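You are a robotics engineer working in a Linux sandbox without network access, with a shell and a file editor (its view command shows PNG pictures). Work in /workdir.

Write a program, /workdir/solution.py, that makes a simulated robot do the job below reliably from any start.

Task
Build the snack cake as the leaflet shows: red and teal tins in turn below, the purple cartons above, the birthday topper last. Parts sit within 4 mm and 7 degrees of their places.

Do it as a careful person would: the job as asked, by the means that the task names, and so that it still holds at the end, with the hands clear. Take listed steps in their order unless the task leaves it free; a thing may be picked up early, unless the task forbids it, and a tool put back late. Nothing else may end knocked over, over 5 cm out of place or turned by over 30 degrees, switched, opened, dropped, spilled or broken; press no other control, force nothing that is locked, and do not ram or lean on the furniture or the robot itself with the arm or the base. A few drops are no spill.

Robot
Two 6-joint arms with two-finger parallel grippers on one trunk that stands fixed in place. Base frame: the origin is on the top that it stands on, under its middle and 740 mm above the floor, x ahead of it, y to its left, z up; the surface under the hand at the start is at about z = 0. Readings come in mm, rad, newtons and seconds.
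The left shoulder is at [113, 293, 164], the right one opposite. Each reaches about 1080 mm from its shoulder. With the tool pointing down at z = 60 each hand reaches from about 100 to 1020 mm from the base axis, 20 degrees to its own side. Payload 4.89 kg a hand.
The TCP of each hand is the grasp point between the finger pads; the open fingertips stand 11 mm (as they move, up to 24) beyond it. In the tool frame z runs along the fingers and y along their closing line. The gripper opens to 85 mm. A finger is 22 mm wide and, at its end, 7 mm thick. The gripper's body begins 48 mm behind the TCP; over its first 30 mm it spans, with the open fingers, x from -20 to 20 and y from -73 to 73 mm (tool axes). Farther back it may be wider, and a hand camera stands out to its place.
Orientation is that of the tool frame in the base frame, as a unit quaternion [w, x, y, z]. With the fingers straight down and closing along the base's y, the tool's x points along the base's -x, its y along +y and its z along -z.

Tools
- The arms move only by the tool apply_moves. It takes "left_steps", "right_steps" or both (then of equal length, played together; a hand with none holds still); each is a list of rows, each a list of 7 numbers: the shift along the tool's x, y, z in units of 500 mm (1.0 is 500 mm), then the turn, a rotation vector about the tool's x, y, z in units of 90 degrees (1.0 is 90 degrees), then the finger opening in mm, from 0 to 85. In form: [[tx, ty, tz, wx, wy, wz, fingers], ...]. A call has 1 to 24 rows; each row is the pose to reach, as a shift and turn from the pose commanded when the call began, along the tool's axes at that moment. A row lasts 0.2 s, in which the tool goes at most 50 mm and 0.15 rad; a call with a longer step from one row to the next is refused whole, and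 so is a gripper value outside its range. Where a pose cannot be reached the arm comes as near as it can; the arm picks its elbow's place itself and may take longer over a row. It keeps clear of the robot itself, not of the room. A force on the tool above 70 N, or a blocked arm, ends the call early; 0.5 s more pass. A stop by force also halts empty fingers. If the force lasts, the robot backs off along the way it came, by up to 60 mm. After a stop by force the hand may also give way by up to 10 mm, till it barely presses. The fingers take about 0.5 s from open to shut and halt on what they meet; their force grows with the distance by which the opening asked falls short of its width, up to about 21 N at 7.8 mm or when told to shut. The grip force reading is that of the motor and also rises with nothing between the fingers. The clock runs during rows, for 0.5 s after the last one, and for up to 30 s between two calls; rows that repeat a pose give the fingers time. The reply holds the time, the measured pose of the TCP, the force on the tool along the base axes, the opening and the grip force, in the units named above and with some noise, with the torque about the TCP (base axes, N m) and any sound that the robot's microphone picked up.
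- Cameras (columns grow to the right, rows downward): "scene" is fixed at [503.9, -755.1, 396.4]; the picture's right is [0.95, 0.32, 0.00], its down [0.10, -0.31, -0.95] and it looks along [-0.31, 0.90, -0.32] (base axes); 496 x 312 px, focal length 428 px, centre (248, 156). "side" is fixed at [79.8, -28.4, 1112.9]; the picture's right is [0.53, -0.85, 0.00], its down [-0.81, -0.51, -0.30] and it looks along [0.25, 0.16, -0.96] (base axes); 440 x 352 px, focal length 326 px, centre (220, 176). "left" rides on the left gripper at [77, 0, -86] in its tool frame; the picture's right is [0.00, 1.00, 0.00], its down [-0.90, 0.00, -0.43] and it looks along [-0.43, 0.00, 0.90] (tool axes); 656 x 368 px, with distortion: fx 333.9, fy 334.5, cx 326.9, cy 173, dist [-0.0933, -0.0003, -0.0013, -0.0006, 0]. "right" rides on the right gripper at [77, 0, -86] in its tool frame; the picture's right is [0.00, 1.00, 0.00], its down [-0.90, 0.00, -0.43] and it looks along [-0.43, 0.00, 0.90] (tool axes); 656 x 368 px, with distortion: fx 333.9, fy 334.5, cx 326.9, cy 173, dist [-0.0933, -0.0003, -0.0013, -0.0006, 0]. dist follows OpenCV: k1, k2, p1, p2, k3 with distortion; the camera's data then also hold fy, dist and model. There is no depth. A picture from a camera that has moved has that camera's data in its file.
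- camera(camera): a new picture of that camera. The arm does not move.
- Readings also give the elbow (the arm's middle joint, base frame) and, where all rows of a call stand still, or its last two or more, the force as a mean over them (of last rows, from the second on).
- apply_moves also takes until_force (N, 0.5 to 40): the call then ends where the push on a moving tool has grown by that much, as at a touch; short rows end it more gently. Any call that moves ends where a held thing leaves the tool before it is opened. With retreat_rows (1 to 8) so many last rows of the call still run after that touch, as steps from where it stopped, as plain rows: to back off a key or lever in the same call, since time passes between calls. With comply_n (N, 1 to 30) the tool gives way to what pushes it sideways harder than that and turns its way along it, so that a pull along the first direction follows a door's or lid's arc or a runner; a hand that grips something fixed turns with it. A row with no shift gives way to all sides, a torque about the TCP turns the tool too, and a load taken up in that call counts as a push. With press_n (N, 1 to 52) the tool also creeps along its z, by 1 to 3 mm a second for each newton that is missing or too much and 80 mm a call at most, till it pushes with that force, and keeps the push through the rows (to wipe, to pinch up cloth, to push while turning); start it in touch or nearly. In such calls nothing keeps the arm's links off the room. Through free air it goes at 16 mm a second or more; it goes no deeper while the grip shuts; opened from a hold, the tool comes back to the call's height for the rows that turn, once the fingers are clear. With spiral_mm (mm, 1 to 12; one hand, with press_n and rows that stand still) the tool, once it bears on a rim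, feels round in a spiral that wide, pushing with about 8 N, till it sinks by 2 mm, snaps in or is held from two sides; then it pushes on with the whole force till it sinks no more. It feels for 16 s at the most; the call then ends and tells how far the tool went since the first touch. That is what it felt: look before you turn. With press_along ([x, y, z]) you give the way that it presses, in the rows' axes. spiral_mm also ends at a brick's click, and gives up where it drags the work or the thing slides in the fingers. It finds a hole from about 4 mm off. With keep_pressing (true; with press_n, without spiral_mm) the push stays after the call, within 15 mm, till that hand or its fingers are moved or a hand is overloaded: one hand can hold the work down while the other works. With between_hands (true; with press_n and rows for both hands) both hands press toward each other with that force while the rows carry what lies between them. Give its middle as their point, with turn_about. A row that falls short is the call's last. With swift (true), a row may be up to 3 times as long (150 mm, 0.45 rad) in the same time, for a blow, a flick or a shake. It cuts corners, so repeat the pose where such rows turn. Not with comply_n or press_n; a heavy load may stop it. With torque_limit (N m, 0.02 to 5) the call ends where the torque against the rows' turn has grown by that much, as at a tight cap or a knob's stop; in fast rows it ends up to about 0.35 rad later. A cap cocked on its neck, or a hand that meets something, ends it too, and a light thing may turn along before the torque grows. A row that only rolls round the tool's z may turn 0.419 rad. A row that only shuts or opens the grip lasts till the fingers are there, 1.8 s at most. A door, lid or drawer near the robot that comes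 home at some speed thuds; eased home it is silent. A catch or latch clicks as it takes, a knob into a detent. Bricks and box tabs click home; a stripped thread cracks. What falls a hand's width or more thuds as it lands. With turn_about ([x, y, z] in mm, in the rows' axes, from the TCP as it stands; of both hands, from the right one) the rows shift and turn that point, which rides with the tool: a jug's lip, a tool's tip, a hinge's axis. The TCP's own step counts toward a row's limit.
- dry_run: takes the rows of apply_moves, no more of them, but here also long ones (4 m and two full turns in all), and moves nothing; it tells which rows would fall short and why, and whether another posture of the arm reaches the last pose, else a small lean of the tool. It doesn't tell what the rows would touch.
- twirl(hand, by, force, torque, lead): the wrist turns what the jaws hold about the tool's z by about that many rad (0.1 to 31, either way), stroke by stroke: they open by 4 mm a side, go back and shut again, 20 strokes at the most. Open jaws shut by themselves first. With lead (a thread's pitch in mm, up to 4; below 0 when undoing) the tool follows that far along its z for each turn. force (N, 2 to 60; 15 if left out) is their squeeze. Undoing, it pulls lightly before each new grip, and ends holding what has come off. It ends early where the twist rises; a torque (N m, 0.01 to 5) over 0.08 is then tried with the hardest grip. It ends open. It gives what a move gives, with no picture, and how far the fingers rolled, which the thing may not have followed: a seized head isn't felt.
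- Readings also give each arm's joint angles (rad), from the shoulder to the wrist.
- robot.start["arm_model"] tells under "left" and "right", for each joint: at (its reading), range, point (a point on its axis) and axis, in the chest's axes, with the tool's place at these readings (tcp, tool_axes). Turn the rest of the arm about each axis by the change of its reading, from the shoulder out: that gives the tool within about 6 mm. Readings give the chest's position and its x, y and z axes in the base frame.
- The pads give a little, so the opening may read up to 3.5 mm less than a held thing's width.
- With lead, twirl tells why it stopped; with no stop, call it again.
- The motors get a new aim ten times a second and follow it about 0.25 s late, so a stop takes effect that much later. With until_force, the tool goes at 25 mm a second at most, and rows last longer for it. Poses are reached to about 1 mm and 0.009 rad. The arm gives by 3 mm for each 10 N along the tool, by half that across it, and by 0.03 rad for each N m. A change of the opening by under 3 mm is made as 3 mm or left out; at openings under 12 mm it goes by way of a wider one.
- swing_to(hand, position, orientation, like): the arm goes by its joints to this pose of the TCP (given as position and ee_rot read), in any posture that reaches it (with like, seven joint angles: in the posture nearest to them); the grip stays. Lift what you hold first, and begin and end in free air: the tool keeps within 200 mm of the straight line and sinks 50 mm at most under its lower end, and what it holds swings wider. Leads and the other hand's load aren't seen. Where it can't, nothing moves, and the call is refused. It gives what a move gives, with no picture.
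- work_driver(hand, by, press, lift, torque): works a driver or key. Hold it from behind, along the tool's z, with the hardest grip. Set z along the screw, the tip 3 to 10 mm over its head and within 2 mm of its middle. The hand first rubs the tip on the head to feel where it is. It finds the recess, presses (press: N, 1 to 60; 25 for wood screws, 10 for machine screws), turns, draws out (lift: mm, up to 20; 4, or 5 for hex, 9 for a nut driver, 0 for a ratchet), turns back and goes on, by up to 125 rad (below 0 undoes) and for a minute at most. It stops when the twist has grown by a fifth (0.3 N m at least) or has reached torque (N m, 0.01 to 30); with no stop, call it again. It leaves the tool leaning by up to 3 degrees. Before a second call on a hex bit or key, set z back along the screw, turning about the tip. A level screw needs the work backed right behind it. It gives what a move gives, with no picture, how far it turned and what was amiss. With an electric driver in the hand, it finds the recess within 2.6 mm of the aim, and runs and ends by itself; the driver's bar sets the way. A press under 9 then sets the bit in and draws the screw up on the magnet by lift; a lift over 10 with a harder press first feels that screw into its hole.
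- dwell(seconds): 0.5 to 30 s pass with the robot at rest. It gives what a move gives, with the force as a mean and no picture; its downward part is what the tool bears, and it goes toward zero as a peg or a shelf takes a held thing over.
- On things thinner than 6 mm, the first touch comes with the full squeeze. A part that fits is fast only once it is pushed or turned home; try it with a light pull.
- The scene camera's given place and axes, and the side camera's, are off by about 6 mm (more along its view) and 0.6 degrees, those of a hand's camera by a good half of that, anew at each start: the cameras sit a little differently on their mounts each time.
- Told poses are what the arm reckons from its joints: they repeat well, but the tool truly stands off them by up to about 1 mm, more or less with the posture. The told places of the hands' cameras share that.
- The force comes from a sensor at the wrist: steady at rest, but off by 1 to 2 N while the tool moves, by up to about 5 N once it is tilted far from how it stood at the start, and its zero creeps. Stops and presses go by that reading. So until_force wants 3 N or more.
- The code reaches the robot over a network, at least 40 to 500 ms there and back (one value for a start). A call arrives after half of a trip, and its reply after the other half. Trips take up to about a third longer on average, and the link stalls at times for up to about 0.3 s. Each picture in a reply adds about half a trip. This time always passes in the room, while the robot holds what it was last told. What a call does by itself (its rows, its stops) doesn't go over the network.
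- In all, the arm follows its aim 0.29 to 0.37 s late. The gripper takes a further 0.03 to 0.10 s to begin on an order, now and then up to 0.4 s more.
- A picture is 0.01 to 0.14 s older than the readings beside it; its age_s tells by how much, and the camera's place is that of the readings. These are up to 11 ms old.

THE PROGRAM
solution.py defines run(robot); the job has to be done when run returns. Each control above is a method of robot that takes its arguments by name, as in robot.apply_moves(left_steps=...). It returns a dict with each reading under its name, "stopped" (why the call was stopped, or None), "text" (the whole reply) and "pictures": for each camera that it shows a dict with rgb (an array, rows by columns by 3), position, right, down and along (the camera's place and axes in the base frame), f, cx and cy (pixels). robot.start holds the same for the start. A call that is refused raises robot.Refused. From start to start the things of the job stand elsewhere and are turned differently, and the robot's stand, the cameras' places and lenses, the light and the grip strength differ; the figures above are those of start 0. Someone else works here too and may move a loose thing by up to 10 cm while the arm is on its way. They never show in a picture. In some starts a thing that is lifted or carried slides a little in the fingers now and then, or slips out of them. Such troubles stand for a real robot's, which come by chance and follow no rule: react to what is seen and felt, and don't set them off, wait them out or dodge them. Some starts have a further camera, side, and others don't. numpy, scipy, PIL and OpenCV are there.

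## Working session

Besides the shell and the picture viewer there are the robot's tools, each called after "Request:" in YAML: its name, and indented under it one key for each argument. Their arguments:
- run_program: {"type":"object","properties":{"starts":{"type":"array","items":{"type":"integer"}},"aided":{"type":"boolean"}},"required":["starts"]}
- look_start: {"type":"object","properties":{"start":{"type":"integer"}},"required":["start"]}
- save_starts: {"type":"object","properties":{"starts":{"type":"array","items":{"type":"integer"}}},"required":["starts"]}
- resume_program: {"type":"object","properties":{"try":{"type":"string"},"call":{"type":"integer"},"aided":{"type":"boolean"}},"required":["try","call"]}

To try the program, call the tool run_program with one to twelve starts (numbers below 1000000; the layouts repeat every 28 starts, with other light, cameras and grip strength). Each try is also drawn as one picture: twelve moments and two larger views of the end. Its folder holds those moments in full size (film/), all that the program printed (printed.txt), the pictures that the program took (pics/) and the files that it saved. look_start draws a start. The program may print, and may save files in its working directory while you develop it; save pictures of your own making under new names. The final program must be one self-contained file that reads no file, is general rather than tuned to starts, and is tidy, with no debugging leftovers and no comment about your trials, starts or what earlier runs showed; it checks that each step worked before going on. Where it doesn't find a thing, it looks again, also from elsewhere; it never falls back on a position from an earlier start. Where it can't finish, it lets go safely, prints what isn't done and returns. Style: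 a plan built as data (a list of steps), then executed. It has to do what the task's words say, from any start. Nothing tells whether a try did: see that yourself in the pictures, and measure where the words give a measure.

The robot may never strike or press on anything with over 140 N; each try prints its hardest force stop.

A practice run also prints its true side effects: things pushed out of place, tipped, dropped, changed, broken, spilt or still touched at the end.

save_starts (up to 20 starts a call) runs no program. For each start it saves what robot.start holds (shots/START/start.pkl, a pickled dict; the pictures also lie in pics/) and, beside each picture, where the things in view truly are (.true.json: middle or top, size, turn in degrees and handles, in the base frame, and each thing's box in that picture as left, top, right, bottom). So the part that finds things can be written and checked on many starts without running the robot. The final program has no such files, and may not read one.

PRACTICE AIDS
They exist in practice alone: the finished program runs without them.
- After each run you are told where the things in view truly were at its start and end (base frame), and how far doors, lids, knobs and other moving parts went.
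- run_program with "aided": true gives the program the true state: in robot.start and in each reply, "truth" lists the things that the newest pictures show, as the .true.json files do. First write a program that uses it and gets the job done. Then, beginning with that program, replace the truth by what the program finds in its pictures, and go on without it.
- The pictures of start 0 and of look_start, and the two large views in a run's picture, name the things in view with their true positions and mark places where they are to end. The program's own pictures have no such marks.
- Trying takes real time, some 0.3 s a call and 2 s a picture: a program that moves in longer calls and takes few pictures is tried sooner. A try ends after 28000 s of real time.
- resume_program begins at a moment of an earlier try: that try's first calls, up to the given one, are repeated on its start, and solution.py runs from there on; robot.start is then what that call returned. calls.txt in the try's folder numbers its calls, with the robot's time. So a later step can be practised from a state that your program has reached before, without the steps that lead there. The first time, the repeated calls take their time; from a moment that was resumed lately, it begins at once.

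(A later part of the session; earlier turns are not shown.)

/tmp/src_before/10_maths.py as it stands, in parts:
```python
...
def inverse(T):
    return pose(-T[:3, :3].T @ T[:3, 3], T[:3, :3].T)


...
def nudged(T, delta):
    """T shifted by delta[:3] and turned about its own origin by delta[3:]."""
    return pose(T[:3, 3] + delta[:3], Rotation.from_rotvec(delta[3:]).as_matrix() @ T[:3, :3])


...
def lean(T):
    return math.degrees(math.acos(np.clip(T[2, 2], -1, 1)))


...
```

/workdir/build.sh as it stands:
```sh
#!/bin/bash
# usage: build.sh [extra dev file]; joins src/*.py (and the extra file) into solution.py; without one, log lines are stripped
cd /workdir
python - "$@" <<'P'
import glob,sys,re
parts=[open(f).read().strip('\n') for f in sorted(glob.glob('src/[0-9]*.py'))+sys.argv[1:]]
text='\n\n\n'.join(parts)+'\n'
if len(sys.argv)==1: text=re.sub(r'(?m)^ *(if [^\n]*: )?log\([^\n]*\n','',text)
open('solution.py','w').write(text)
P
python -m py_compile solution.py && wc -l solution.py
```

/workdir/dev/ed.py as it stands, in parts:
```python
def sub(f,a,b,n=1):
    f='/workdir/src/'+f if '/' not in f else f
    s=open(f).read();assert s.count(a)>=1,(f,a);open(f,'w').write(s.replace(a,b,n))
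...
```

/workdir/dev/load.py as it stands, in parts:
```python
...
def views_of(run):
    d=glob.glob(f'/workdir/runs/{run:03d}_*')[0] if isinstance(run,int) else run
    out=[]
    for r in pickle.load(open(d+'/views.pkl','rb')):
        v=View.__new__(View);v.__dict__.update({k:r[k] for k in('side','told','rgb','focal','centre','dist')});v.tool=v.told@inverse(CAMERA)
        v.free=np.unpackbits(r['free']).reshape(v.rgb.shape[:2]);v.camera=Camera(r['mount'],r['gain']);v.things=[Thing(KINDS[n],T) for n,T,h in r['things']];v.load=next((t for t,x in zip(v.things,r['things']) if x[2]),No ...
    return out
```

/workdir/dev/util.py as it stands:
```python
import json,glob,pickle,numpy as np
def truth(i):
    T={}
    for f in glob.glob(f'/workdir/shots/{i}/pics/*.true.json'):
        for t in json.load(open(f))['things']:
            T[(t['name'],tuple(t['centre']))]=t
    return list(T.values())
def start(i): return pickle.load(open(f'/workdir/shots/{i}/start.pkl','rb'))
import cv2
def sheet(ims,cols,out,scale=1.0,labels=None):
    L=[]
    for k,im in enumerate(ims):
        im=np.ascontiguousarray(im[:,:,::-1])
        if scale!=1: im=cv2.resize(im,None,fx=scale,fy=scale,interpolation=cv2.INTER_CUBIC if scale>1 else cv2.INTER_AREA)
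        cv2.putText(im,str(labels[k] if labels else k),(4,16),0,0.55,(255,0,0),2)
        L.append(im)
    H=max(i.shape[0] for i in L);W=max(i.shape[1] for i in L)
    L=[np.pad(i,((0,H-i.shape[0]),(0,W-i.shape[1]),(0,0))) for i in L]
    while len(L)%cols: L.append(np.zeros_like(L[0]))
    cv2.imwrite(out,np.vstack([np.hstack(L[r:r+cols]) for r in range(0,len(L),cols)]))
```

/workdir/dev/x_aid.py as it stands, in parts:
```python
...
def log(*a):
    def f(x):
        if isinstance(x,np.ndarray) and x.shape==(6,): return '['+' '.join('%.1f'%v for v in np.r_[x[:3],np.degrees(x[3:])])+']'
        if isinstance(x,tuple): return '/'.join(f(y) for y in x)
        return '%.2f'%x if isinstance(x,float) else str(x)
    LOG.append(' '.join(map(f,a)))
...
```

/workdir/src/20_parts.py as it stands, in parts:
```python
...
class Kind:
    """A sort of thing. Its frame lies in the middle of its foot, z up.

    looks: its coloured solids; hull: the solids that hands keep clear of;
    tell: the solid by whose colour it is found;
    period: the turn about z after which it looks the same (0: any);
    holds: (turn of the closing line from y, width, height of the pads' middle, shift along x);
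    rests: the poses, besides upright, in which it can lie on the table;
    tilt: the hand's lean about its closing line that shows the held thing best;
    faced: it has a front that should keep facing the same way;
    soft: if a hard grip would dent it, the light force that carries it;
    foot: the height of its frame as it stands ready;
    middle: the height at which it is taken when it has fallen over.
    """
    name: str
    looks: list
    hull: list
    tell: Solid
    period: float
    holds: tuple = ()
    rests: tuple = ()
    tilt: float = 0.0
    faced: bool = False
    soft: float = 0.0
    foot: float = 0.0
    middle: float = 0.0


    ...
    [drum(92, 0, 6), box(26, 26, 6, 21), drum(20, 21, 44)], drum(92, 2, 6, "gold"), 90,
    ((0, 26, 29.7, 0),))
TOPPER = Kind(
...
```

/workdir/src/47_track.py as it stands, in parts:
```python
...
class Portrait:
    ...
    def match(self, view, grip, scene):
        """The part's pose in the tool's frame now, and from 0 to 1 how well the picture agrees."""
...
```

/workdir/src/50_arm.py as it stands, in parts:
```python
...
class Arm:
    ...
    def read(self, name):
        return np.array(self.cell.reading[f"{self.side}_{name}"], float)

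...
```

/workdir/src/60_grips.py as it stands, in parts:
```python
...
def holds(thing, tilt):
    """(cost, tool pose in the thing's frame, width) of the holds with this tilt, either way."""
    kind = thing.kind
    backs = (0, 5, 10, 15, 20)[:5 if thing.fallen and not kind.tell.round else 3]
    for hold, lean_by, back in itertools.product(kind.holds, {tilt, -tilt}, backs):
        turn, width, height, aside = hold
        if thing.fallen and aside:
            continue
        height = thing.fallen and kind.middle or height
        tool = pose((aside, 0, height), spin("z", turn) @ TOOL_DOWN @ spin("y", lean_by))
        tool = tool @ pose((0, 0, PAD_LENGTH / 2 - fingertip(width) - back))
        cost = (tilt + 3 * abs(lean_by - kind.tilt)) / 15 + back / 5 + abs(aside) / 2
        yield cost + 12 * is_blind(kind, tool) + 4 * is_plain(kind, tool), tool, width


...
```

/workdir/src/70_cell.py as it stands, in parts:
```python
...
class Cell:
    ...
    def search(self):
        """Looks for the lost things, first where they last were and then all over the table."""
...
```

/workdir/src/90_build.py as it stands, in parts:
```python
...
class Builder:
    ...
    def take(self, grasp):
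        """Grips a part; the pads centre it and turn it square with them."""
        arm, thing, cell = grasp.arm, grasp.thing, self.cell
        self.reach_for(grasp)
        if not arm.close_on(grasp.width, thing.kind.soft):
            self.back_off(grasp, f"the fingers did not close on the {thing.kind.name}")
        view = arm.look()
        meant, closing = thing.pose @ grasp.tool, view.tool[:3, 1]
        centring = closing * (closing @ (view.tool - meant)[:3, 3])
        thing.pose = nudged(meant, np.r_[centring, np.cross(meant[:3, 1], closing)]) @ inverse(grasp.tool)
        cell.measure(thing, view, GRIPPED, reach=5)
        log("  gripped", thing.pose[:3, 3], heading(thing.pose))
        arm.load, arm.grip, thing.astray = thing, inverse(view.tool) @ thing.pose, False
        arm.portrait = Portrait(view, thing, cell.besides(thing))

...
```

View /workdir/runs/053_start178/film.png

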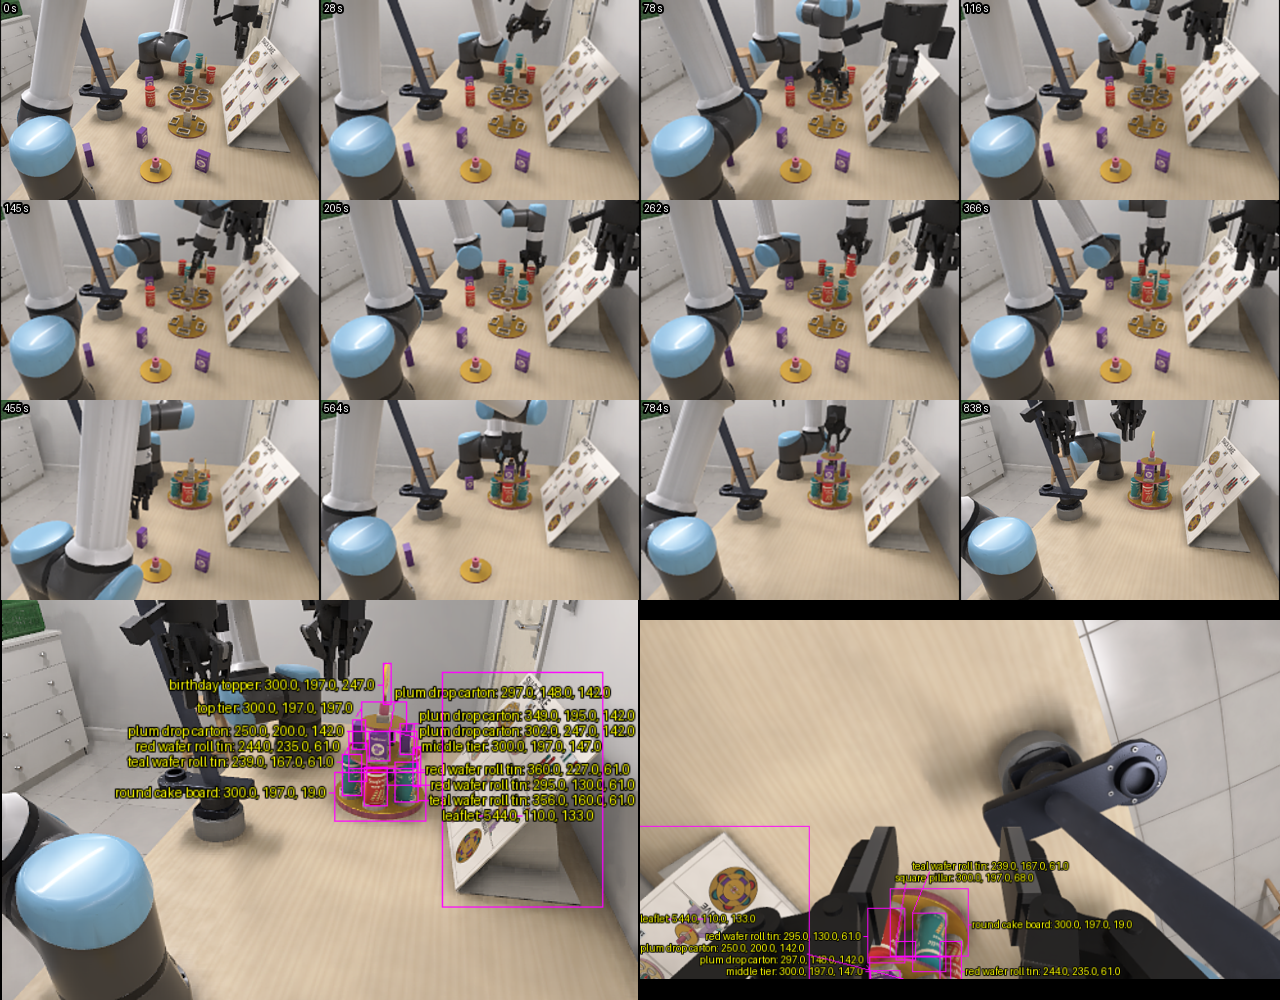

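```bash
cd /workdir/dev; cat > r.py <<'E'
from load import *
import glob,re
for d in sorted(glob.glob('/workdir/runs/05[23]_start*')):
    V=pickle.load(open(d+'/views.pkl','rb'));out={}
    for v in V:
        for n,T,held in v['things']:
            if held and n in('top tier',) and n not in out:
                tool=v['tools'][v['side']=='right'];g=inverse(T)@tool
                out[n]='z%.1f t%.0f'%(g[2,3],180-lean(g))
    print(d[-10:],*out.values(),end=' | ')
V=views_of('/workdir/runs/053_start178');print(V[102].tool[:3,3])
E
python r.py
```

```text
2_start116 z35.5 t0 | 2_start119 z34.9 t0 | 2_start126 z35.4 t0 | 2_start130 z35.0 t0 | 2_start168 z34.9 t0 | 2_start169 z34.2 t0 | 2_start170 z39.0 t15 | 2_start171 z34.6 t0 | 2_start172 | 2_start173 z36.1 t0 | 2_start174 z36.1 t0 | 2_start175 z35.3 t0 | 3_start172 z35.2 t0 | 3_start176 z34.6 t0 | 3_start177 z39.1 t15 | 3_start178 z39.9 t15 | 3_start179 z38.7 t23 | 3_start180 z38.7 t23 | 3_start181 z35.0 t0 | 3_start182 z34.7 t0 | 3_start183 z40.3 t15 | 3_start184 z40.5 t0 | 3_start185 z35.3 t0 | 3_start186 z34.4 t0 | [ 249.27 -255.22   45.4 ]
```

```bash
cd /workdir/dev && python - <<'E'
from ed import sub,cut
sub('60_grips.py','''    backs = (0, 5, 10, 15, 20)[:5 if thing.fallen and not kind.tell.round else 3]
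''','''    backs = range(0, kind.leeway + 10 * (thing.fallen and not kind.tell.round) + 1, 5)
''')
sub('60_grips.py','back / 5 + abs(aside) / 2','2 * back / kind.leeway + abs(aside) / 2')
sub('20_parts.py','''    rests: the poses, besides upright, in which it can lie on the table;
''','''    rests: the poses, besides upright, in which it can lie on the table;
    leeway: how far the pads may be drawn back from a hold;
''')
sub('20_parts.py','''    rests: tuple = ()
''','''    rests: tuple = ()
    leeway: int = 10
''')
sub('20_parts.py','((0, 26, 29.7, 0),))','((0, 26, 29.7, 0),), leeway=5)')
sub('90_build.py','''        thing.pose = nudged(meant, np.r_[centring, np.cross(meant[:3, 1], closing)]) @ inverse(grasp.tool)
''','''        squaring = np.cross(meant[:3, 1], closing)
        thing.pose = nudged(meant, np.r_[centring, squaring]) @ inverse(grasp.tool)
''')
E
cd ..; ./build.sh && python dev/lint.py; cd dev; (python t_plan.py 10 11 15 & python t_plan.py 12 9 22; wait)
```

```text
2163 solution.py
unused def run
undefined set()
12 OK pilL0/3 redL0/2 teaL0/2 teaL0/3 redL15/7 redL15/8 teaL0/4 midR0/3 carL0/3 carR0/3 carR0/3 carR0/3 topR23/13 topL30/6 38s 1650
9 OK red>L0/3 pilL15/7 redL15/7 teaL0/4 teaL0/3 redL0/4 redL23/12 teaL30/15 midL15/7 carL0/4 carL0/4 carL15/25 carL30/29 topL15/10 topL30/5 47s 1854
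10 OK pilL15/7 teaL0/3 redL0/3 redL0/3 teaL0/3 teaL0/4 redL15/10 midL0/3 carL0/4 carR0/4 carL0/13 carL15/11 topR15/12 topL30/6 113s 1976
22 OK pilL38/16 teaL0/2 redL0/3 redL0/3 teaL0/3 teaL23/11 redL23/13 midL0/3 carL0/4 carR0/4 carR0/4 carR0/6 topR0/5 topL30/6 41s 1812
11 OK pilL38/17 teaL0/3 redL0/3 redL0/3 teaL0/3 teaL0/3 redL23/14 midL0/3 carL0/3 carL0/4 carL0/4 carL0/4 topL23/14 topL30/5 34s 1800
15 OK pilL0/2 teaL0/2 redR0/3 redL0/3 teaL0/3 teaL15/8 redL0/4 midR0/3 carR0/3 carL0/3 carL0/3 carR0/4 topR15/11 topL30/5 38s 1769
```

```bash
cd /workdir; python - <<'E'
import glob,re,collections
C=collections.Counter();N=0
for f in sorted(glob.glob('runs/0[3-5]*/log.txt')):
    L=open(f).read().split('\n');kind=None;g=None
    if not any(l.startswith('END') for l in L): continue
    N+=1
    for i,l in enumerate(L):
        if l.startswith('=='): kind=re.match(r'== (.*?) (True|False)',l)[1];C['takes',kind]+=1;stage=0
        if l.startswith('  gripped'): g=l[10:40]
        if l.startswith('  load'): stage+=1
        if 'left the tool' in l and l.startswith('TROUBLE'):
            nx=next((x for x in L[i:] if x.startswith('find') and 'None' not in x),'')
            print(f[5:-8],kind,'looks',stage,re.search(r'row \d+',l)[0],g,'->',nx[5:70])
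print(N,C)
E
```

```text
040_start10 middle tier looks 0 row 13 [217.92 -23.15  -0.53] -7.93 -> topper 1.09 [351.27 467.78   4.96] 0.00 #92
040_start5 top tier looks 0 row 4 [ 369.3  -412.9     0.87] 55.2 -> top tier 1.78 [ 367.02 -415.62    0.02] 0.00
046_start9 carton looks 3 row 4 [319.09 253.96  -0.07] -20.55 -> carton 1.37 [84.4   8.68 -0.02] 0.00
051_start123 middle tier looks 0 row 5 [401.61 158.35  -0.59] 104.15 -> middle tier 1.79 [400.66 159.55  -0.08] 0.00 #73
052_start116 pillar looks 0 row 5 [470.35 334.72   0.31] -18.07 -> pillar 1.67 [470.31 335.18  -0.02] 0.00 #20
052_start169 middle tier looks 0 row 6 [ 473.31 -222.16   -0.34] 87.0 -> middle tier 1.73 [ 474.84 -222.3     0.06] 0.00 #72
053_start176 middle tier looks 0 row 7 [ 467.66 -242.72   -0.16] 88.7 -> middle tier 1.72 [ 465.39 -242.62    0.01] 0.00 #78
78 Counter({('takes', 'carton'): 315, ('takes', 'teal tin'): 246, ('takes', 'red tin'): 236, ('takes', 'middle tier'): 83, ('takes', 'pillar'): 82, ('takes', 'top tier'): 70, ('takes', 'topper'): 65})
```

```bash
cd /workdir && ./build.sh && python dev/lint.py; wc -l solution.py; md5sum solution.py; ls
```

```text
2163 solution.py
unused def run
undefined set()
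2163 solution.py
a0a8a581c1e264daa5ee241408d4b667  solution.py
__pycache__
build.sh
dev
pics
runs
shots
solution.py
src
start0
```

```bash
cd /workdir && sed -n 1,520p solution.py
```

```text
"""Builds the snack cake that the leaflet shows."""
import copy
import heapq
import itertools
import math
from dataclasses import dataclass, field, replace

import cv2
import numpy as np
from numpy.linalg import norm
from scipy import ndimage
from scipy.spatial.transform import Rotation


# ---------------------------------------------------------------- poses

UP = np.array([0.0, 0.0, 1.0])


def spin(axis, degrees):
    return Rotation.from_euler(axis, degrees, degrees=True).as_matrix()


def pose(at=(0, 0, 0), turn=None):
    """A 4 x 4 pose from a place (mm) and a rotation matrix."""
    T = np.eye(4)
    T[:3, 3] = at
    if turn is not None:
        T[:3, :3] = turn
    return T


def inverse(T):
    return pose(-T[:3, :3].T @ T[:3, 3], T[:3, :3].T)


def carried(T, points):
    return points @ T[:3, :3].T + T[:3, 3]


def shifted(T, by):
    return pose(T[:3, 3] + by, T[:3, :3])


def nudged(T, delta):
    """T shifted by delta[:3] and turned about its own origin by delta[3:]."""
    return pose(T[:3, 3] + delta[:3], Rotation.from_rotvec(delta[3:]).as_matrix() @ T[:3, :3])


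def change(A, B):
    """The nudge that takes pose A to pose B."""
    return np.r_[B[:3, 3] - A[:3, 3], Rotation.from_matrix(B[:3, :3] @ A[:3, :3].T).as_rotvec()]


def between(A, B, step=8.0):
    """Poses along the straight way from A to B, both included."""
    delta = change(A, B)
    count = int(max(norm(delta[:3]), 150 * norm(delta[3:])) / step) + 1
    return [nudged(A, delta * k / count) for k in range(count + 1)]


def heading(T):
    return math.degrees(math.atan2(T[1, 0], T[0, 0]))


def lean(T):
    return math.degrees(math.acos(np.clip(T[2, 2], -1, 1)))


def wrapped(angle, period=360.0):
    return (angle + period / 2) % period - period / 2


# ---------------------------------------------------------------- shapes of the things

@dataclass(eq=False)
class Solid:
    """A box, or a cylinder along its own z; with a bore it is an open socket."""
    round: bool
    half: np.ndarray
    frame: np.ndarray
    paint: tuple = ("dark", "dark")
    bore: np.ndarray = None

    def moved(self, T):
        return Solid(self.round, self.half, T @ self.frame, self.paint, self.bore)

    def distance(self, points):
        """Signed distance of points from the filled solid."""
        p = np.abs((points - self.frame[:3, 3]) @ self.frame[:3, :3])
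        if self.round:
            d = np.stack([np.hypot(p[:, 0], p[:, 1]) - self.half[0], p[:, 2] - self.half[2]], 1)
        else:
            d = p - self.half
        return norm(np.maximum(d, 0), axis=1) + np.minimum(d.max(1), 0)

    def skin(self, step=12.0):
        """Points on the outline of the solid."""
        x, y, z = (np.linspace(-h, h, int(2 * h / step) + 2) for h in self.half)
        if self.round:
            angles = np.linspace(0, 2 * np.pi, int(6.3 * self.half[0] / step) + 4, endpoint=False)
            ring = self.half[0] * np.c_[np.cos(angles), np.sin(angles)]
        else:
            ring = [(a, b) for a in x for b in y if abs(a) == x[-1] or abs(b) == y[-1]]
        return carried(self.frame, np.array([(a, b, c) for a, b in ring for c in z]))


def box(width, depth, z0, z1, paint="dark", at=None, bore=None, is_round=False):
    frame = (pose() if at is None else at) @ pose((0, 0, (z0 + z1) / 2))
    paint = (paint, paint) if isinstance(paint, str) else paint
    bore = None if bore is None else np.array([*bore, z1 - z0]) / 2
    return Solid(is_round, np.array([width, depth, z1 - z0]) / 2, frame, paint, bore)


def drum(diameter, z0, z1, paint="dark", at=None, bore=None):
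    return box(diameter, diameter, z0, z1, paint, at, bore and (bore, bore), True)


def around(radius, angle, z=0.0):
    return pose(turn=spin("z", angle)) @ pose((radius, 0, z))


@dataclass(eq=False)
class Kind:
    """A sort of thing. Its frame lies in the middle of its foot, z up.

    looks: its coloured solids; hull: the solids that hands keep clear of;
    tell: the solid by whose colour it is found;
    period: the turn about z after which it looks the same (0: any);
    holds: (turn of the closing line from y, width, height of the pads' middle, shift along x);
    rests: the poses, besides upright, in which it can lie on the table;
    leeway: how far the pads may be drawn back from a hold;
    tilt: the hand's lean about its closing line that shows the held thing best;
    faced: it has a front that should keep facing the same way;
    soft: if a hard grip would dent it, the light force that carries it;
    foot: the height of its frame as it stands ready;
    middle: the height at which it is taken when it has fallen over.
    """
    name: str
    looks: list
    hull: list
    tell: Solid
    period: float
    holds: tuple = ()
    rests: tuple = ()
    leeway: int = 10
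    tilt: float = 0.0
    faced: bool = False
    soft: float = 0.0
    foot: float = 0.0
    middle: float = 0.0


def on_side(axis, degrees, half_width, half_length):
    return pose((0, 0, half_width), spin(axis, degrees)) @ pose((0, 0, -half_length))


def tin(colour):
    looks = [drum(41.4, 0, 10, "white"), drum(41.4, 10, 76.5, colour),
             drum(41.4, 76.5, 82.7, "white"), drum(41.7, 82.7, 89, colour)]
    return Kind(colour + " tin", looks, [drum(42, 0, 89)], drum(42, 10, 89, colour), 0,
                ((0, 42, 75, 0),), (on_side("y", 90, 21, 44.5),), soft=1.7, middle=50)


DISC = ("gold", "pink")
TIN_ANGLES, CARTON_ANGLES = range(0, 360, 60), range(0, 360, 90)
TOPPER_DISC = pose((0, 0, 72), spin("x", 90))
SHEET = pose(turn=spin("y", 27)) @ pose((2, 0, 0))

BOARD = Kind(
    "board",
    [drum(199.6, 0, 16, DISC), box(39, 39, 16, 38.3, "white", bore=(31.4, 31.4))]
    + [drum(49.4, 16, 28.3, "white", around(68, a), 43.3) for a in TIN_ANGLES],
    [drum(200, 0, 16), drum(186, 16, 28), box(39, 39, 16, 38)],
    drum(200, 12, 16, "gold"), 180)
PILLAR = Kind(
    "pillar", [box(30, 30, 0, 90, "white"), box(15.8, 15.8, 90, 101, "wood")],
    [box(30, 30, 0, 90), box(16, 16, 90, 104)], box(16, 16, 90, 103, "wood"), 90,
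    ((0, 30, 76, 0),), (on_side("y", 90, 15, 52),), middle=60)
RED_TIN, TEAL_TIN = tin("red"), tin("teal")
MIDDLE_TIER = Kind(
    "middle tier",
    [drum(144, 0, 6, DISC), box(26, 26, 6, 70, "white"), box(15.8, 15.8, 70, 80, "wood")]
    + [box(27.1, 43.3, 6, 16.1, "white", around(50, a), (21.3, 37.1)) for a in CARTON_ANGLES],
    [drum(144, 0, 6), box(26, 26, 6, 70), box(16, 16, 70, 83)]
    + [box(27, 43, 6, 16, at=around(50, a)) for a in CARTON_ANGLES],
    drum(144, 2, 6, "gold"), 90, ((0, 26, 52, 0),))
CARTON = Kind(
    "carton", [box(35.7, 19.6, 0, 62, "purple")], [box(36, 20, 0, 62)],
    box(36, 20, 0, 62, "purple"), 180,
    ((0, 20, 48, 0), (90, 36, 48, 0), (0, 20, 48, 7), (0, 20, 48, -7)),
    (on_side("y", 90, 18, 31), on_side("x", 90, 10, 31)), soft=1.2, middle=36)
TOP_TIER = Kind(
    "top tier", [drum(92, 0, 6, DISC), box(26, 26, 6, 21, "white"), drum(19.8, 21, 44.3, "pink")],
    [drum(92, 0, 6), box(26, 26, 6, 21), drum(20, 21, 44)], drum(92, 2, 6, "gold"), 90,
    ((0, 26, 29.7, 0),), leeway=5)
TOPPER = Kind(
    "topper", [drum(63.8, -2.3, 2.3, "yellow", TOPPER_DISC), drum(5, 0, 41, "wood")],
    [drum(64, -2.5, 2.5, at=TOPPER_DISC), drum(5, 0, 41)],
    drum(64, -2.5, 2.5, "gold", TOPPER_DISC), 180, ((0, 5, 84, 0),), tilt=-30, faced=True, foot=5)
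HOLDER = Kind("holder", [box(60, 50, 0, 30, "wood")], [box(60, 50, 0, 30)], None, 180)
TOPPER_IN_HOLDER = replace(TOPPER, looks=TOPPER.looks + [box(60, 50, -5, 25, "wood")])
LEAFLET = Kind(
    "leaflet", [box(2, 420, 0, 297, "paper", SHEET)],
    [box(6, 434, 0, 299, at=SHEET), box(120, 434, 0, 140, at=pose((135, 0, 0)))],
    box(2, 420, 0, 297, "paper", SHEET), 360)


@dataclass(eq=False)
class Thing:
    """A thing and its pose; astray, it leans or lies on other things."""
    kind: Kind
    pose: np.ndarray
    astray: bool = False

    @property
    def fallen(self):
        return lean(self.pose) > 20

    def solids(self, which):
        return [s.moved(self.pose) for s in getattr(self.kind, which)]


def assembly(parts):
    """The kind of a board with parts on it; these are things in the board's frame."""
    return replace(BOARD, name="cake", period=360,
                   looks=[solid for part in parts for solid in part.solids("looks")],
                   hull=[solid for part in parts for solid in part.solids("hull")])


# ---------------------------------------------------------------- the robot's body

UPPER_ARM, FOREARM, WRIST_OFFSET, WRIST_LINK, HAND_LENGTH = 425.0, 392.0, 134.0, 100.0, 242.0
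TOOL_DOWN = np.diag([-1.0, 1.0, -1.0])
CAMERA = pose((76.8, 0, -87.1), spin("y", -25.486) @ spin("z", 90))
WIDE_OPEN, PAD_LENGTH = 85.0, 37.5
SHOULDER, UPPER, LOWER, WRIST, HAND = range(5)
RODS = np.array([(SHOULDER, 60, 4), (SHOULDER, 87, 3), (UPPER, 52, 9), (UPPER, 84, 3),
                 (LOWER, 64, 3), (LOWER, 42, 10), (LOWER, 54, 3),
                 (WRIST, 48, 4), (WRIST, 46, 5), (WRIST, 43, 5)])
ROD_LIMBS, ROD_RADII, ROD_BEADS = RODS.T
MAST = drum(66, 40, 700, at=pose((0, 0, 90), spin("y", -15)))
MAST_FOOT = [drum(100, 0, 47), drum(84, 47, 80), box(187, 58, 78, 101, at=pose((-23.5, 0, 0))),
             drum(46, 0, 40, at=pose((0, 0, 90), spin("y", -15)))]


def fingertip(gap):
    """How far the fingertips stand beyond the TCP at this opening."""
    return min(24.0, math.sqrt(57.15 ** 2 - (gap / 2 - 4.9) ** 2) - 32.0)


def hand_beads(gap):
    """Spheres (x, y, z, radius; tool frame) that cover the hand."""
    tip, inner = fingertip(gap), gap / 2
    knuckle, elbow = np.array([inner + 26, tip - 47]), np.array([57 + gap / 10, -62 - gap / 3.5])
    finger = [(x, inner + y, tip - z, 0) for x in (-11, -4, 4, 11)
              for y, z in ((0, 0), (7, 0), (13, 7), (0, 12), (13, 20), (0, 25), (14, 33))]
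    for x in (-7, 7):
        finger += [(x, inner + 8, tip - 43, 7), (x, inner + 17, tip - 45, 7)]
        finger += [(x, *(knuckle + (elbow - knuckle) * k / 4), 8) for k in range(5)]
        finger += [(1.7 * x, (inner + 21) / 2, (tip - 125) / 2, 8)]
    body = [(0, y, z, 21) for y in (-22, 0, 22) for z in (-68, -88)]
    body += [(0, 0, -122, 42), (80, 0, -98, 22), (55, 0, -112, 12), (-43, 0, -94, 18),
             (-43, 0, -110, 18)]
    return np.array(finger + [(x, -y, z, r) for x, y, z, r in finger] + body, float)


def finger_solids(gap):
    """The fingers as they stand in the hand camera's way (tool frame)."""
    tip, solids = fingertip(gap), []
    for side in (-1, 1):
        solids += [box(24, 14, tip - 40, tip + 1, at=pose((0, side * (gap / 2 + 6.5), 0))),
                   box(40, 44, tip - 80, tip - 37, at=pose((0, side * (gap / 2 + 15), 0)))]
    return solids


def rod_distance(points, a, b):
    """Distance of points (n, m, 3) from the segments a-b (n, 3)."""
    p, d = points - a[:, None], (b - a)[:, None]
    t = np.clip((p * d).sum(2) / (d * d).sum(2), 0, 1)
    return norm(p - t[..., None] * d, axis=2)


class Linkage:
    """Kinematics of one arm; the left one is the mirror image of the right one."""

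    def __init__(self, model, chest):
        self.shoulder = np.array(model["point"][0]) + chest
        self.mirror = np.array([1.0, model["axis"][0][2], 1.0])
        self.limits = np.delete(np.array(model["range"]), 2, 0) + (0.04, -0.04)
        at = pose((*self.shoulder[:2], 0))
        self.foot = [drum(170, 0, 80, at=at), drum(146, 80, 245, at=at)]

    def facing(self, point):
        """The turn of the shoulder with which the hand hangs over a point."""
        x, y, _ = (point - self.shoulder) * self.mirror
        return math.atan2(y, x) - math.asin(min(WRIST_OFFSET / math.hypot(x, y), 1))

    def joints(self, poses):
        """Joint angles (n, 6) for tool poses; rows of nan where there are none."""
        T = np.asarray(poses).reshape(-1, 4, 4)
        R = T[:, :3, :3] * self.mirror * self.mirror[:, None]
        wrist = (T[:, :3, 3] - self.shoulder) * self.mirror - HAND_LENGTH * R[:, :, 2]
        with np.errstate(invalid="ignore"):
            radial = np.sqrt(wrist[:, 0] ** 2 + wrist[:, 1] ** 2 - WRIST_OFFSET ** 2)
            pan = np.arctan2(wrist[:, 1], wrist[:, 0]) - np.arctan2(WRIST_OFFSET, radial)
            c, s, R = np.cos(pan)[:, None], np.sin(pan)[:, None], R @ TOOL_DOWN
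            x, y, z = c * R[:, 0] + s * R[:, 1], c * R[:, 1] - s * R[:, 0], R[:, 2]
            pitch, roll = np.arctan2(x[:, 2], z[:, 2]), np.arcsin(-y[:, 2])
            out = radial - WRIST_LINK * np.cos(pitch)
            up = wrist[:, 2] + WRIST_LINK * np.sin(pitch)
            bend = np.arccos((out ** 2 + up ** 2 - UPPER_ARM ** 2 - FOREARM ** 2)
                             / (2 * UPPER_ARM * FOREARM))
            lift = np.arctan2(out, up) - np.arctan2(FOREARM * np.sin(bend),
                                                    UPPER_ARM + FOREARM * np.cos(bend))
        q = np.c_[pan, lift, bend, lift + bend - pitch, np.pi / 2 - roll,
                  -np.arctan2(y[:, 0], y[:, 1])]
        fine = ((q > self.limits[:, 0]) & (q < self.limits[:, 1])).all(1)
        q[~(fine & (bend > 0.3) & (abs(roll) < 1.15) & (radial > 50))] = np.nan
        return q

    def layout(self, q):
        """Tool poses (n, 4, 4) and the ends of the arm's rods (n, 10, 2, 3) for joint angles."""
        pan, lift, bend, wrist1, wrist2, wrist3 = np.atleast_2d(q).T[:, :, None]
        pitch = lift + bend - wrist1
        out = np.c_[np.cos(pan), np.sin(pan), 0 * pan]
        side = np.cross(UP, out)
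        R = Rotation.from_euler("z", pan) * Rotation.from_euler(
            "YXZ", np.c_[pitch, np.pi / 2 - wrist2, -wrist3])
        R = R.as_matrix() @ TOOL_DOWN
        elbow = UPPER_ARM * (np.sin(lift) * out + np.cos(lift) * UP)
        wrist = elbow + FOREARM * (np.sin(lift + bend) * out + np.cos(lift + bend) * UP)
        ahead, knee = np.cos(pitch) * out - np.sin(pitch) * UP, wrist + WRIST_OFFSET * side
        hub, along = knee + WRIST_LINK * ahead, R[:, :, 2]
        upper = [136 * side + share * elbow for share in (0, 0.14, 0.86, 1)]
        lower = [7 * side + elbow + share * (wrist - elbow) for share in (0, 0.2, 0.85, 1)]
        rods = [(38 * side, upper[0]), *zip(upper, upper[1:]), *zip(lower, lower[1:]),
                (wrist + 40 * side, knee), (knee - 10 * ahead, knee + 110 * ahead),
                (hub - 30 * along, hub + 100 * along)]
        T = np.tile(np.eye(4), (len(R), 1, 1))
        T[:, :3, :3] = R * self.mirror * self.mirror[:, None]
        T[:, :3, 3] = (hub + HAND_LENGTH * along) * self.mirror + self.shoulder
        return T, np.array(rods).transpose(2, 0, 1, 3) * self.mirror + self.shoulder


def rod_beads(rods):
    """Centres (n, m, 3), radii and limbs of spheres that cover the rods."""
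    rod = np.repeat(np.arange(len(RODS)), ROD_BEADS)
    t = np.concatenate([np.linspace(0, 1, n) for n in ROD_BEADS])[:, None]
    return rods[:, rod, 0] * (1 - t) + rods[:, rod, 1] * t, ROD_RADII[rod], ROD_LIMBS[rod]


# ---------------------------------------------------------------- pictures

PAINTS = {"table": (1.04, 1, 0.9), "dark": (1, 1, 1), "white": (1, 1, 1), "gold": (1.25, 1, 0.45),
          "pink": (1.5, 1, 1.15), "red": (1.9, 0.5, 0.5), "teal": (0.4, 1.1, 1.15),
          "purple": (1.1, 0.7, 1.7), "wood": (1.2, 1, 0.78), "yellow": (1.25, 1, 0.2),
          "paper": (0.96, 1, 1.08)}
PAINT_NAMES = list(PAINTS)
CHANNELS = np.array([[1, -1, 0], [0.5, 0.5, -1], [0.3, 0.4, 0.3]], np.float32)
CHROMA = np.array(list(PAINTS.values())) @ CHANNELS[:2].T


def span(start, rays, is_round, half):
    """Where rays enter and leave the endless prism of a solid's cross-section."""
    if is_round:
        a, b = (rays[:, :2] ** 2).sum(1), rays[:, :2] @ start[:2]
        root = np.sqrt(b * b - a * (start[:2] @ start[:2] - half[0] ** 2))
        return (-b - root) / a, (root - b) / a
    near, far = (-half[:2] - start[:2]) / rays[:, :2], (half[:2] - start[:2]) / rays[:, :2]
    return np.minimum(near, far).max(1), np.maximum(near, far).min(1)


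def cast(eye, rays, solids):
    """For each unit ray: the distance to what it meets, its paint and whether that is a top."""
    depth = np.full(len(rays), np.inf)
    paint, top = np.zeros(len(rays), int), np.zeros(len(rays), bool)
    for solid in solids:
        to, size = solid.frame[:3, 3] - eye, norm(solid.half)
        near = np.flatnonzero(rays @ to > math.sqrt(max(to @ to - size ** 2, 0)) - 1e-6)
        if not len(near):
            continue
        start, d = -to @ solid.frame[:3, :3], rays[near] @ solid.frame[:3, :3]
        with np.errstate(all="ignore"):
            enter, leave = span(start, d, solid.round, solid.half)
            ends = (solid.half[2] * np.array([[-1], [1]]) - start[2]) / d[:, 2]
            on_end, hit = ends.min(0) > enter, np.maximum(enter, ends.min(0))
            if solid.bore is not None:
                a, b = span(start, d, solid.round, solid.bore)
                hollow = (hit > a) & (hit < b)
                hit, on_end = np.where(hollow, b, hit), on_end & ~hollow
            met = (hit < np.minimum(leave, ends.max(0))) & (hit < depth[near]) & (hit > 0)
        near, on_end = near[met], on_end[met]
        depth[near], top[near] = hit[met], on_end & (solid.frame[2, 2] > 0.9)
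        paint[near] = np.where(on_end, *(PAINT_NAMES.index(p) for p in solid.paint))
    return depth, paint, top


def edge_points(solid, eye, step):
    """Points on a solid's edges and outline as seen from eye, and the edges' directions."""
    def spread(half):
        count = int(2 * half / step) + 1
        return (np.arange(count) + 0.5) / count * 2 - 1

    rows = []
    for half in (solid.half, solid.bore)[:1 if solid.bore is None else 2]:
        if solid.round:
            angle = np.pi * spread(np.pi * half[0])
            c, s, o = np.cos(angle), np.sin(angle), 0 * angle
            rows += [np.c_[c * half[0], s * half[0], o + z, -s, c, o] for z in (-half[2], half[2])]
            continue
        for axis, u, v in itertools.product(range(3), (-1, 1), (-1, 1)):
            w = spread(half[axis] - 0.5)[:, None] * (1 - 0.5 / half[axis])
            along = np.eye(3)[axis]
            rows.append(np.c_[(w * along + np.roll((0, u, v), axis)) * half, along + 0 * w])
    x, y, _ = carried(inverse(solid.frame), eye)
    radius, off_axis = solid.half[0], math.hypot(x, y)
    for side in (-1, 1) if solid.round and off_axis > 1.05 * radius else ():
        angle = math.atan2(y, x) + side * math.acos(radius / off_axis)
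        rows.append([(radius * math.cos(angle), radius * math.sin(angle), z, 0, 0, 1)
                     for z in spread(solid.half[2]) * solid.half[2]])
    rows = np.vstack(rows)
    return carried(solid.frame, rows[:, :3]), rows[:, 3:] @ solid.frame[:3, :3].T


@dataclass(eq=False)
class Camera:
    """What is learnt about a hand camera: how it sits on its mount and its colour cast."""
    mount: np.ndarray = field(default_factory=pose)
    gain: np.ndarray = field(default_factory=lambda: np.ones(3))
    table: list = field(default_factory=list)

    def balance(self, view, bare):
        """Sets the gain by the colour of the table; bare marks where a view may show it."""
        spots = np.array([(x, y, 0) for x in range(80, 440, 10) for y in range(-450, 520, 10)])
        at = view.pixels(spots)
        self.table += list(view.lookup(view.rgb, at)[view.lookup(bare, at)] + 1.0)
        if len(self.table) > 60:
            rgb = np.array(self.table)
            self.gain = np.array(PAINTS["table"]) / np.median(rgb / rgb[:, 1:2], 0)


class View:
    """A hand camera's picture; free marks where the robot does not stand in the way."""

    def __init__(self, picture, camera, gap, beads):
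        axes = np.array([picture["right"], picture["down"], picture["along"]]).T
        self.told = pose(picture["position"], Rotation.from_matrix(axes).as_matrix())
        self.tool = self.told @ inverse(CAMERA)
        self.camera, self.rgb, self.dist = camera, picture["rgb"], picture["dist"]
        self.focal = np.array([picture["f"], picture["fy"]])
        self.centre = np.array([picture["cx"], picture["cy"]]) - 0.5
        self.free = np.zeros(self.rgb.shape[:2], np.uint8)
        self.free[3:-3, 3:-3] = 1
        for solid in finger_solids(gap):
            corners = self.pixels(solid.moved(self.tool).skin(), wide=True)
            cv2.fillConvexPoly(self.free, cv2.convexHull(corners.astype(np.int32)), 0)
        for middle, bead in zip(self.pixels(beads[:, :3], wide=True), beads):
            depth = (bead[:3] - self.eye) @ self.pose[:3, 2]
            if depth > bead[3] and abs(middle).max() < 900:
                cv2.circle(self.free, middle.astype(int), int(self.focal[0] * bead[3] / depth), 0, -1)

    @property
    def pose(self):
        return self.told @ self.camera.mount

    @property
    def eye(self):
        return self.pose[:3, 3]

    def imagined(self, tool):
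        """The view that the same camera would have from another tool pose."""
        view = copy.copy(self)
        view.told = tool @ CAMERA
        return view

    def channels(self):
        """Two colour differences and the brightness of each pixel."""
        return cv2.transform(self.rgb.astype(np.float32), CHANNELS * self.camera.gain)

    def clarity(self, points):
        """From 0 to 1, how well a small thing at each point would show."""
        rays = self.eye - points
        far = norm(rays, axis=1)
        whole = np.min([self.lookup(self.free, self.pixels(points + by))
                        for by in ((25, 25, 0), (-25, -25, 0), (25, -25, 90), (-25, 25, 90))], 0)
        return whole * np.minimum(500 * rays[:, 2] / far ** 2, 1)

    def pixels(self, points, wide=False):
        """Where points show; those far outside are set off the picture unless wide."""
        p = carried(inverse(self.pose), points)
        x, y = (p[..., :2] / np.maximum(p[..., 2:], 1)).T
        k1, k2, p1, p2, _ = self.dist
        r = np.minimum(x * x + y * y, 2.5)
        grow = 1 + k1 * r + k2 * r * r
        flat = np.stack([x * grow + 2 * p1 * x * y + p2 * (r + 2 * x * x),
                         y * grow + 2 * p2 * x * y + p1 * (r + 2 * y * y)]).T
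        if not wide:
            flat[(r.T >= 2.5) | (p[..., 2] < 20)] = -9
        return np.clip(flat, -9, 9) * self.focal + self.centre

    def lookup(self, image, pixels):
        """Values of an image at the nearest pixels; outside, those of its border."""
        column = np.clip(pixels[..., 0] + 0.5, 0, image.shape[1] - 1).astype(int)
        return image[np.clip(pixels[..., 1] + 0.5, 0, image.shape[0] - 1).astype(int), column]

    def edges(self, thing, scene):
        """A thing's visible edges: points, shifts across them of a pixel, colour steps there."""
        eye, own = self.eye, thing.solids("looks")
        step = 4 * norm(own[-1].frame[:3, 3] - eye) / self.focal[0]
        points, along = map(np.vstack, zip(*(edge_points(s, eye, step) for s in own)))
        once = np.unique(points.round(2), axis=0, return_index=True)[1]
        points, along = points[once], along[once]
        rays = points - eye
        far = norm(rays, axis=1, keepdims=True)
        across = np.cross(rays / far, along)
        keep = (self.lookup(self.free, self.pixels(points)) > 0) & (norm(across, axis=1) > 0.2)
        points, rays, far, across = points[keep], rays[keep], far[keep], across[keep]
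        across *= far / self.focal[0] / norm(across, axis=1, keepdims=True)
        fan = (rays + across * np.array([0, -2.5, -0.7, 0.7, 2.5])[:, None, None]) / far
```

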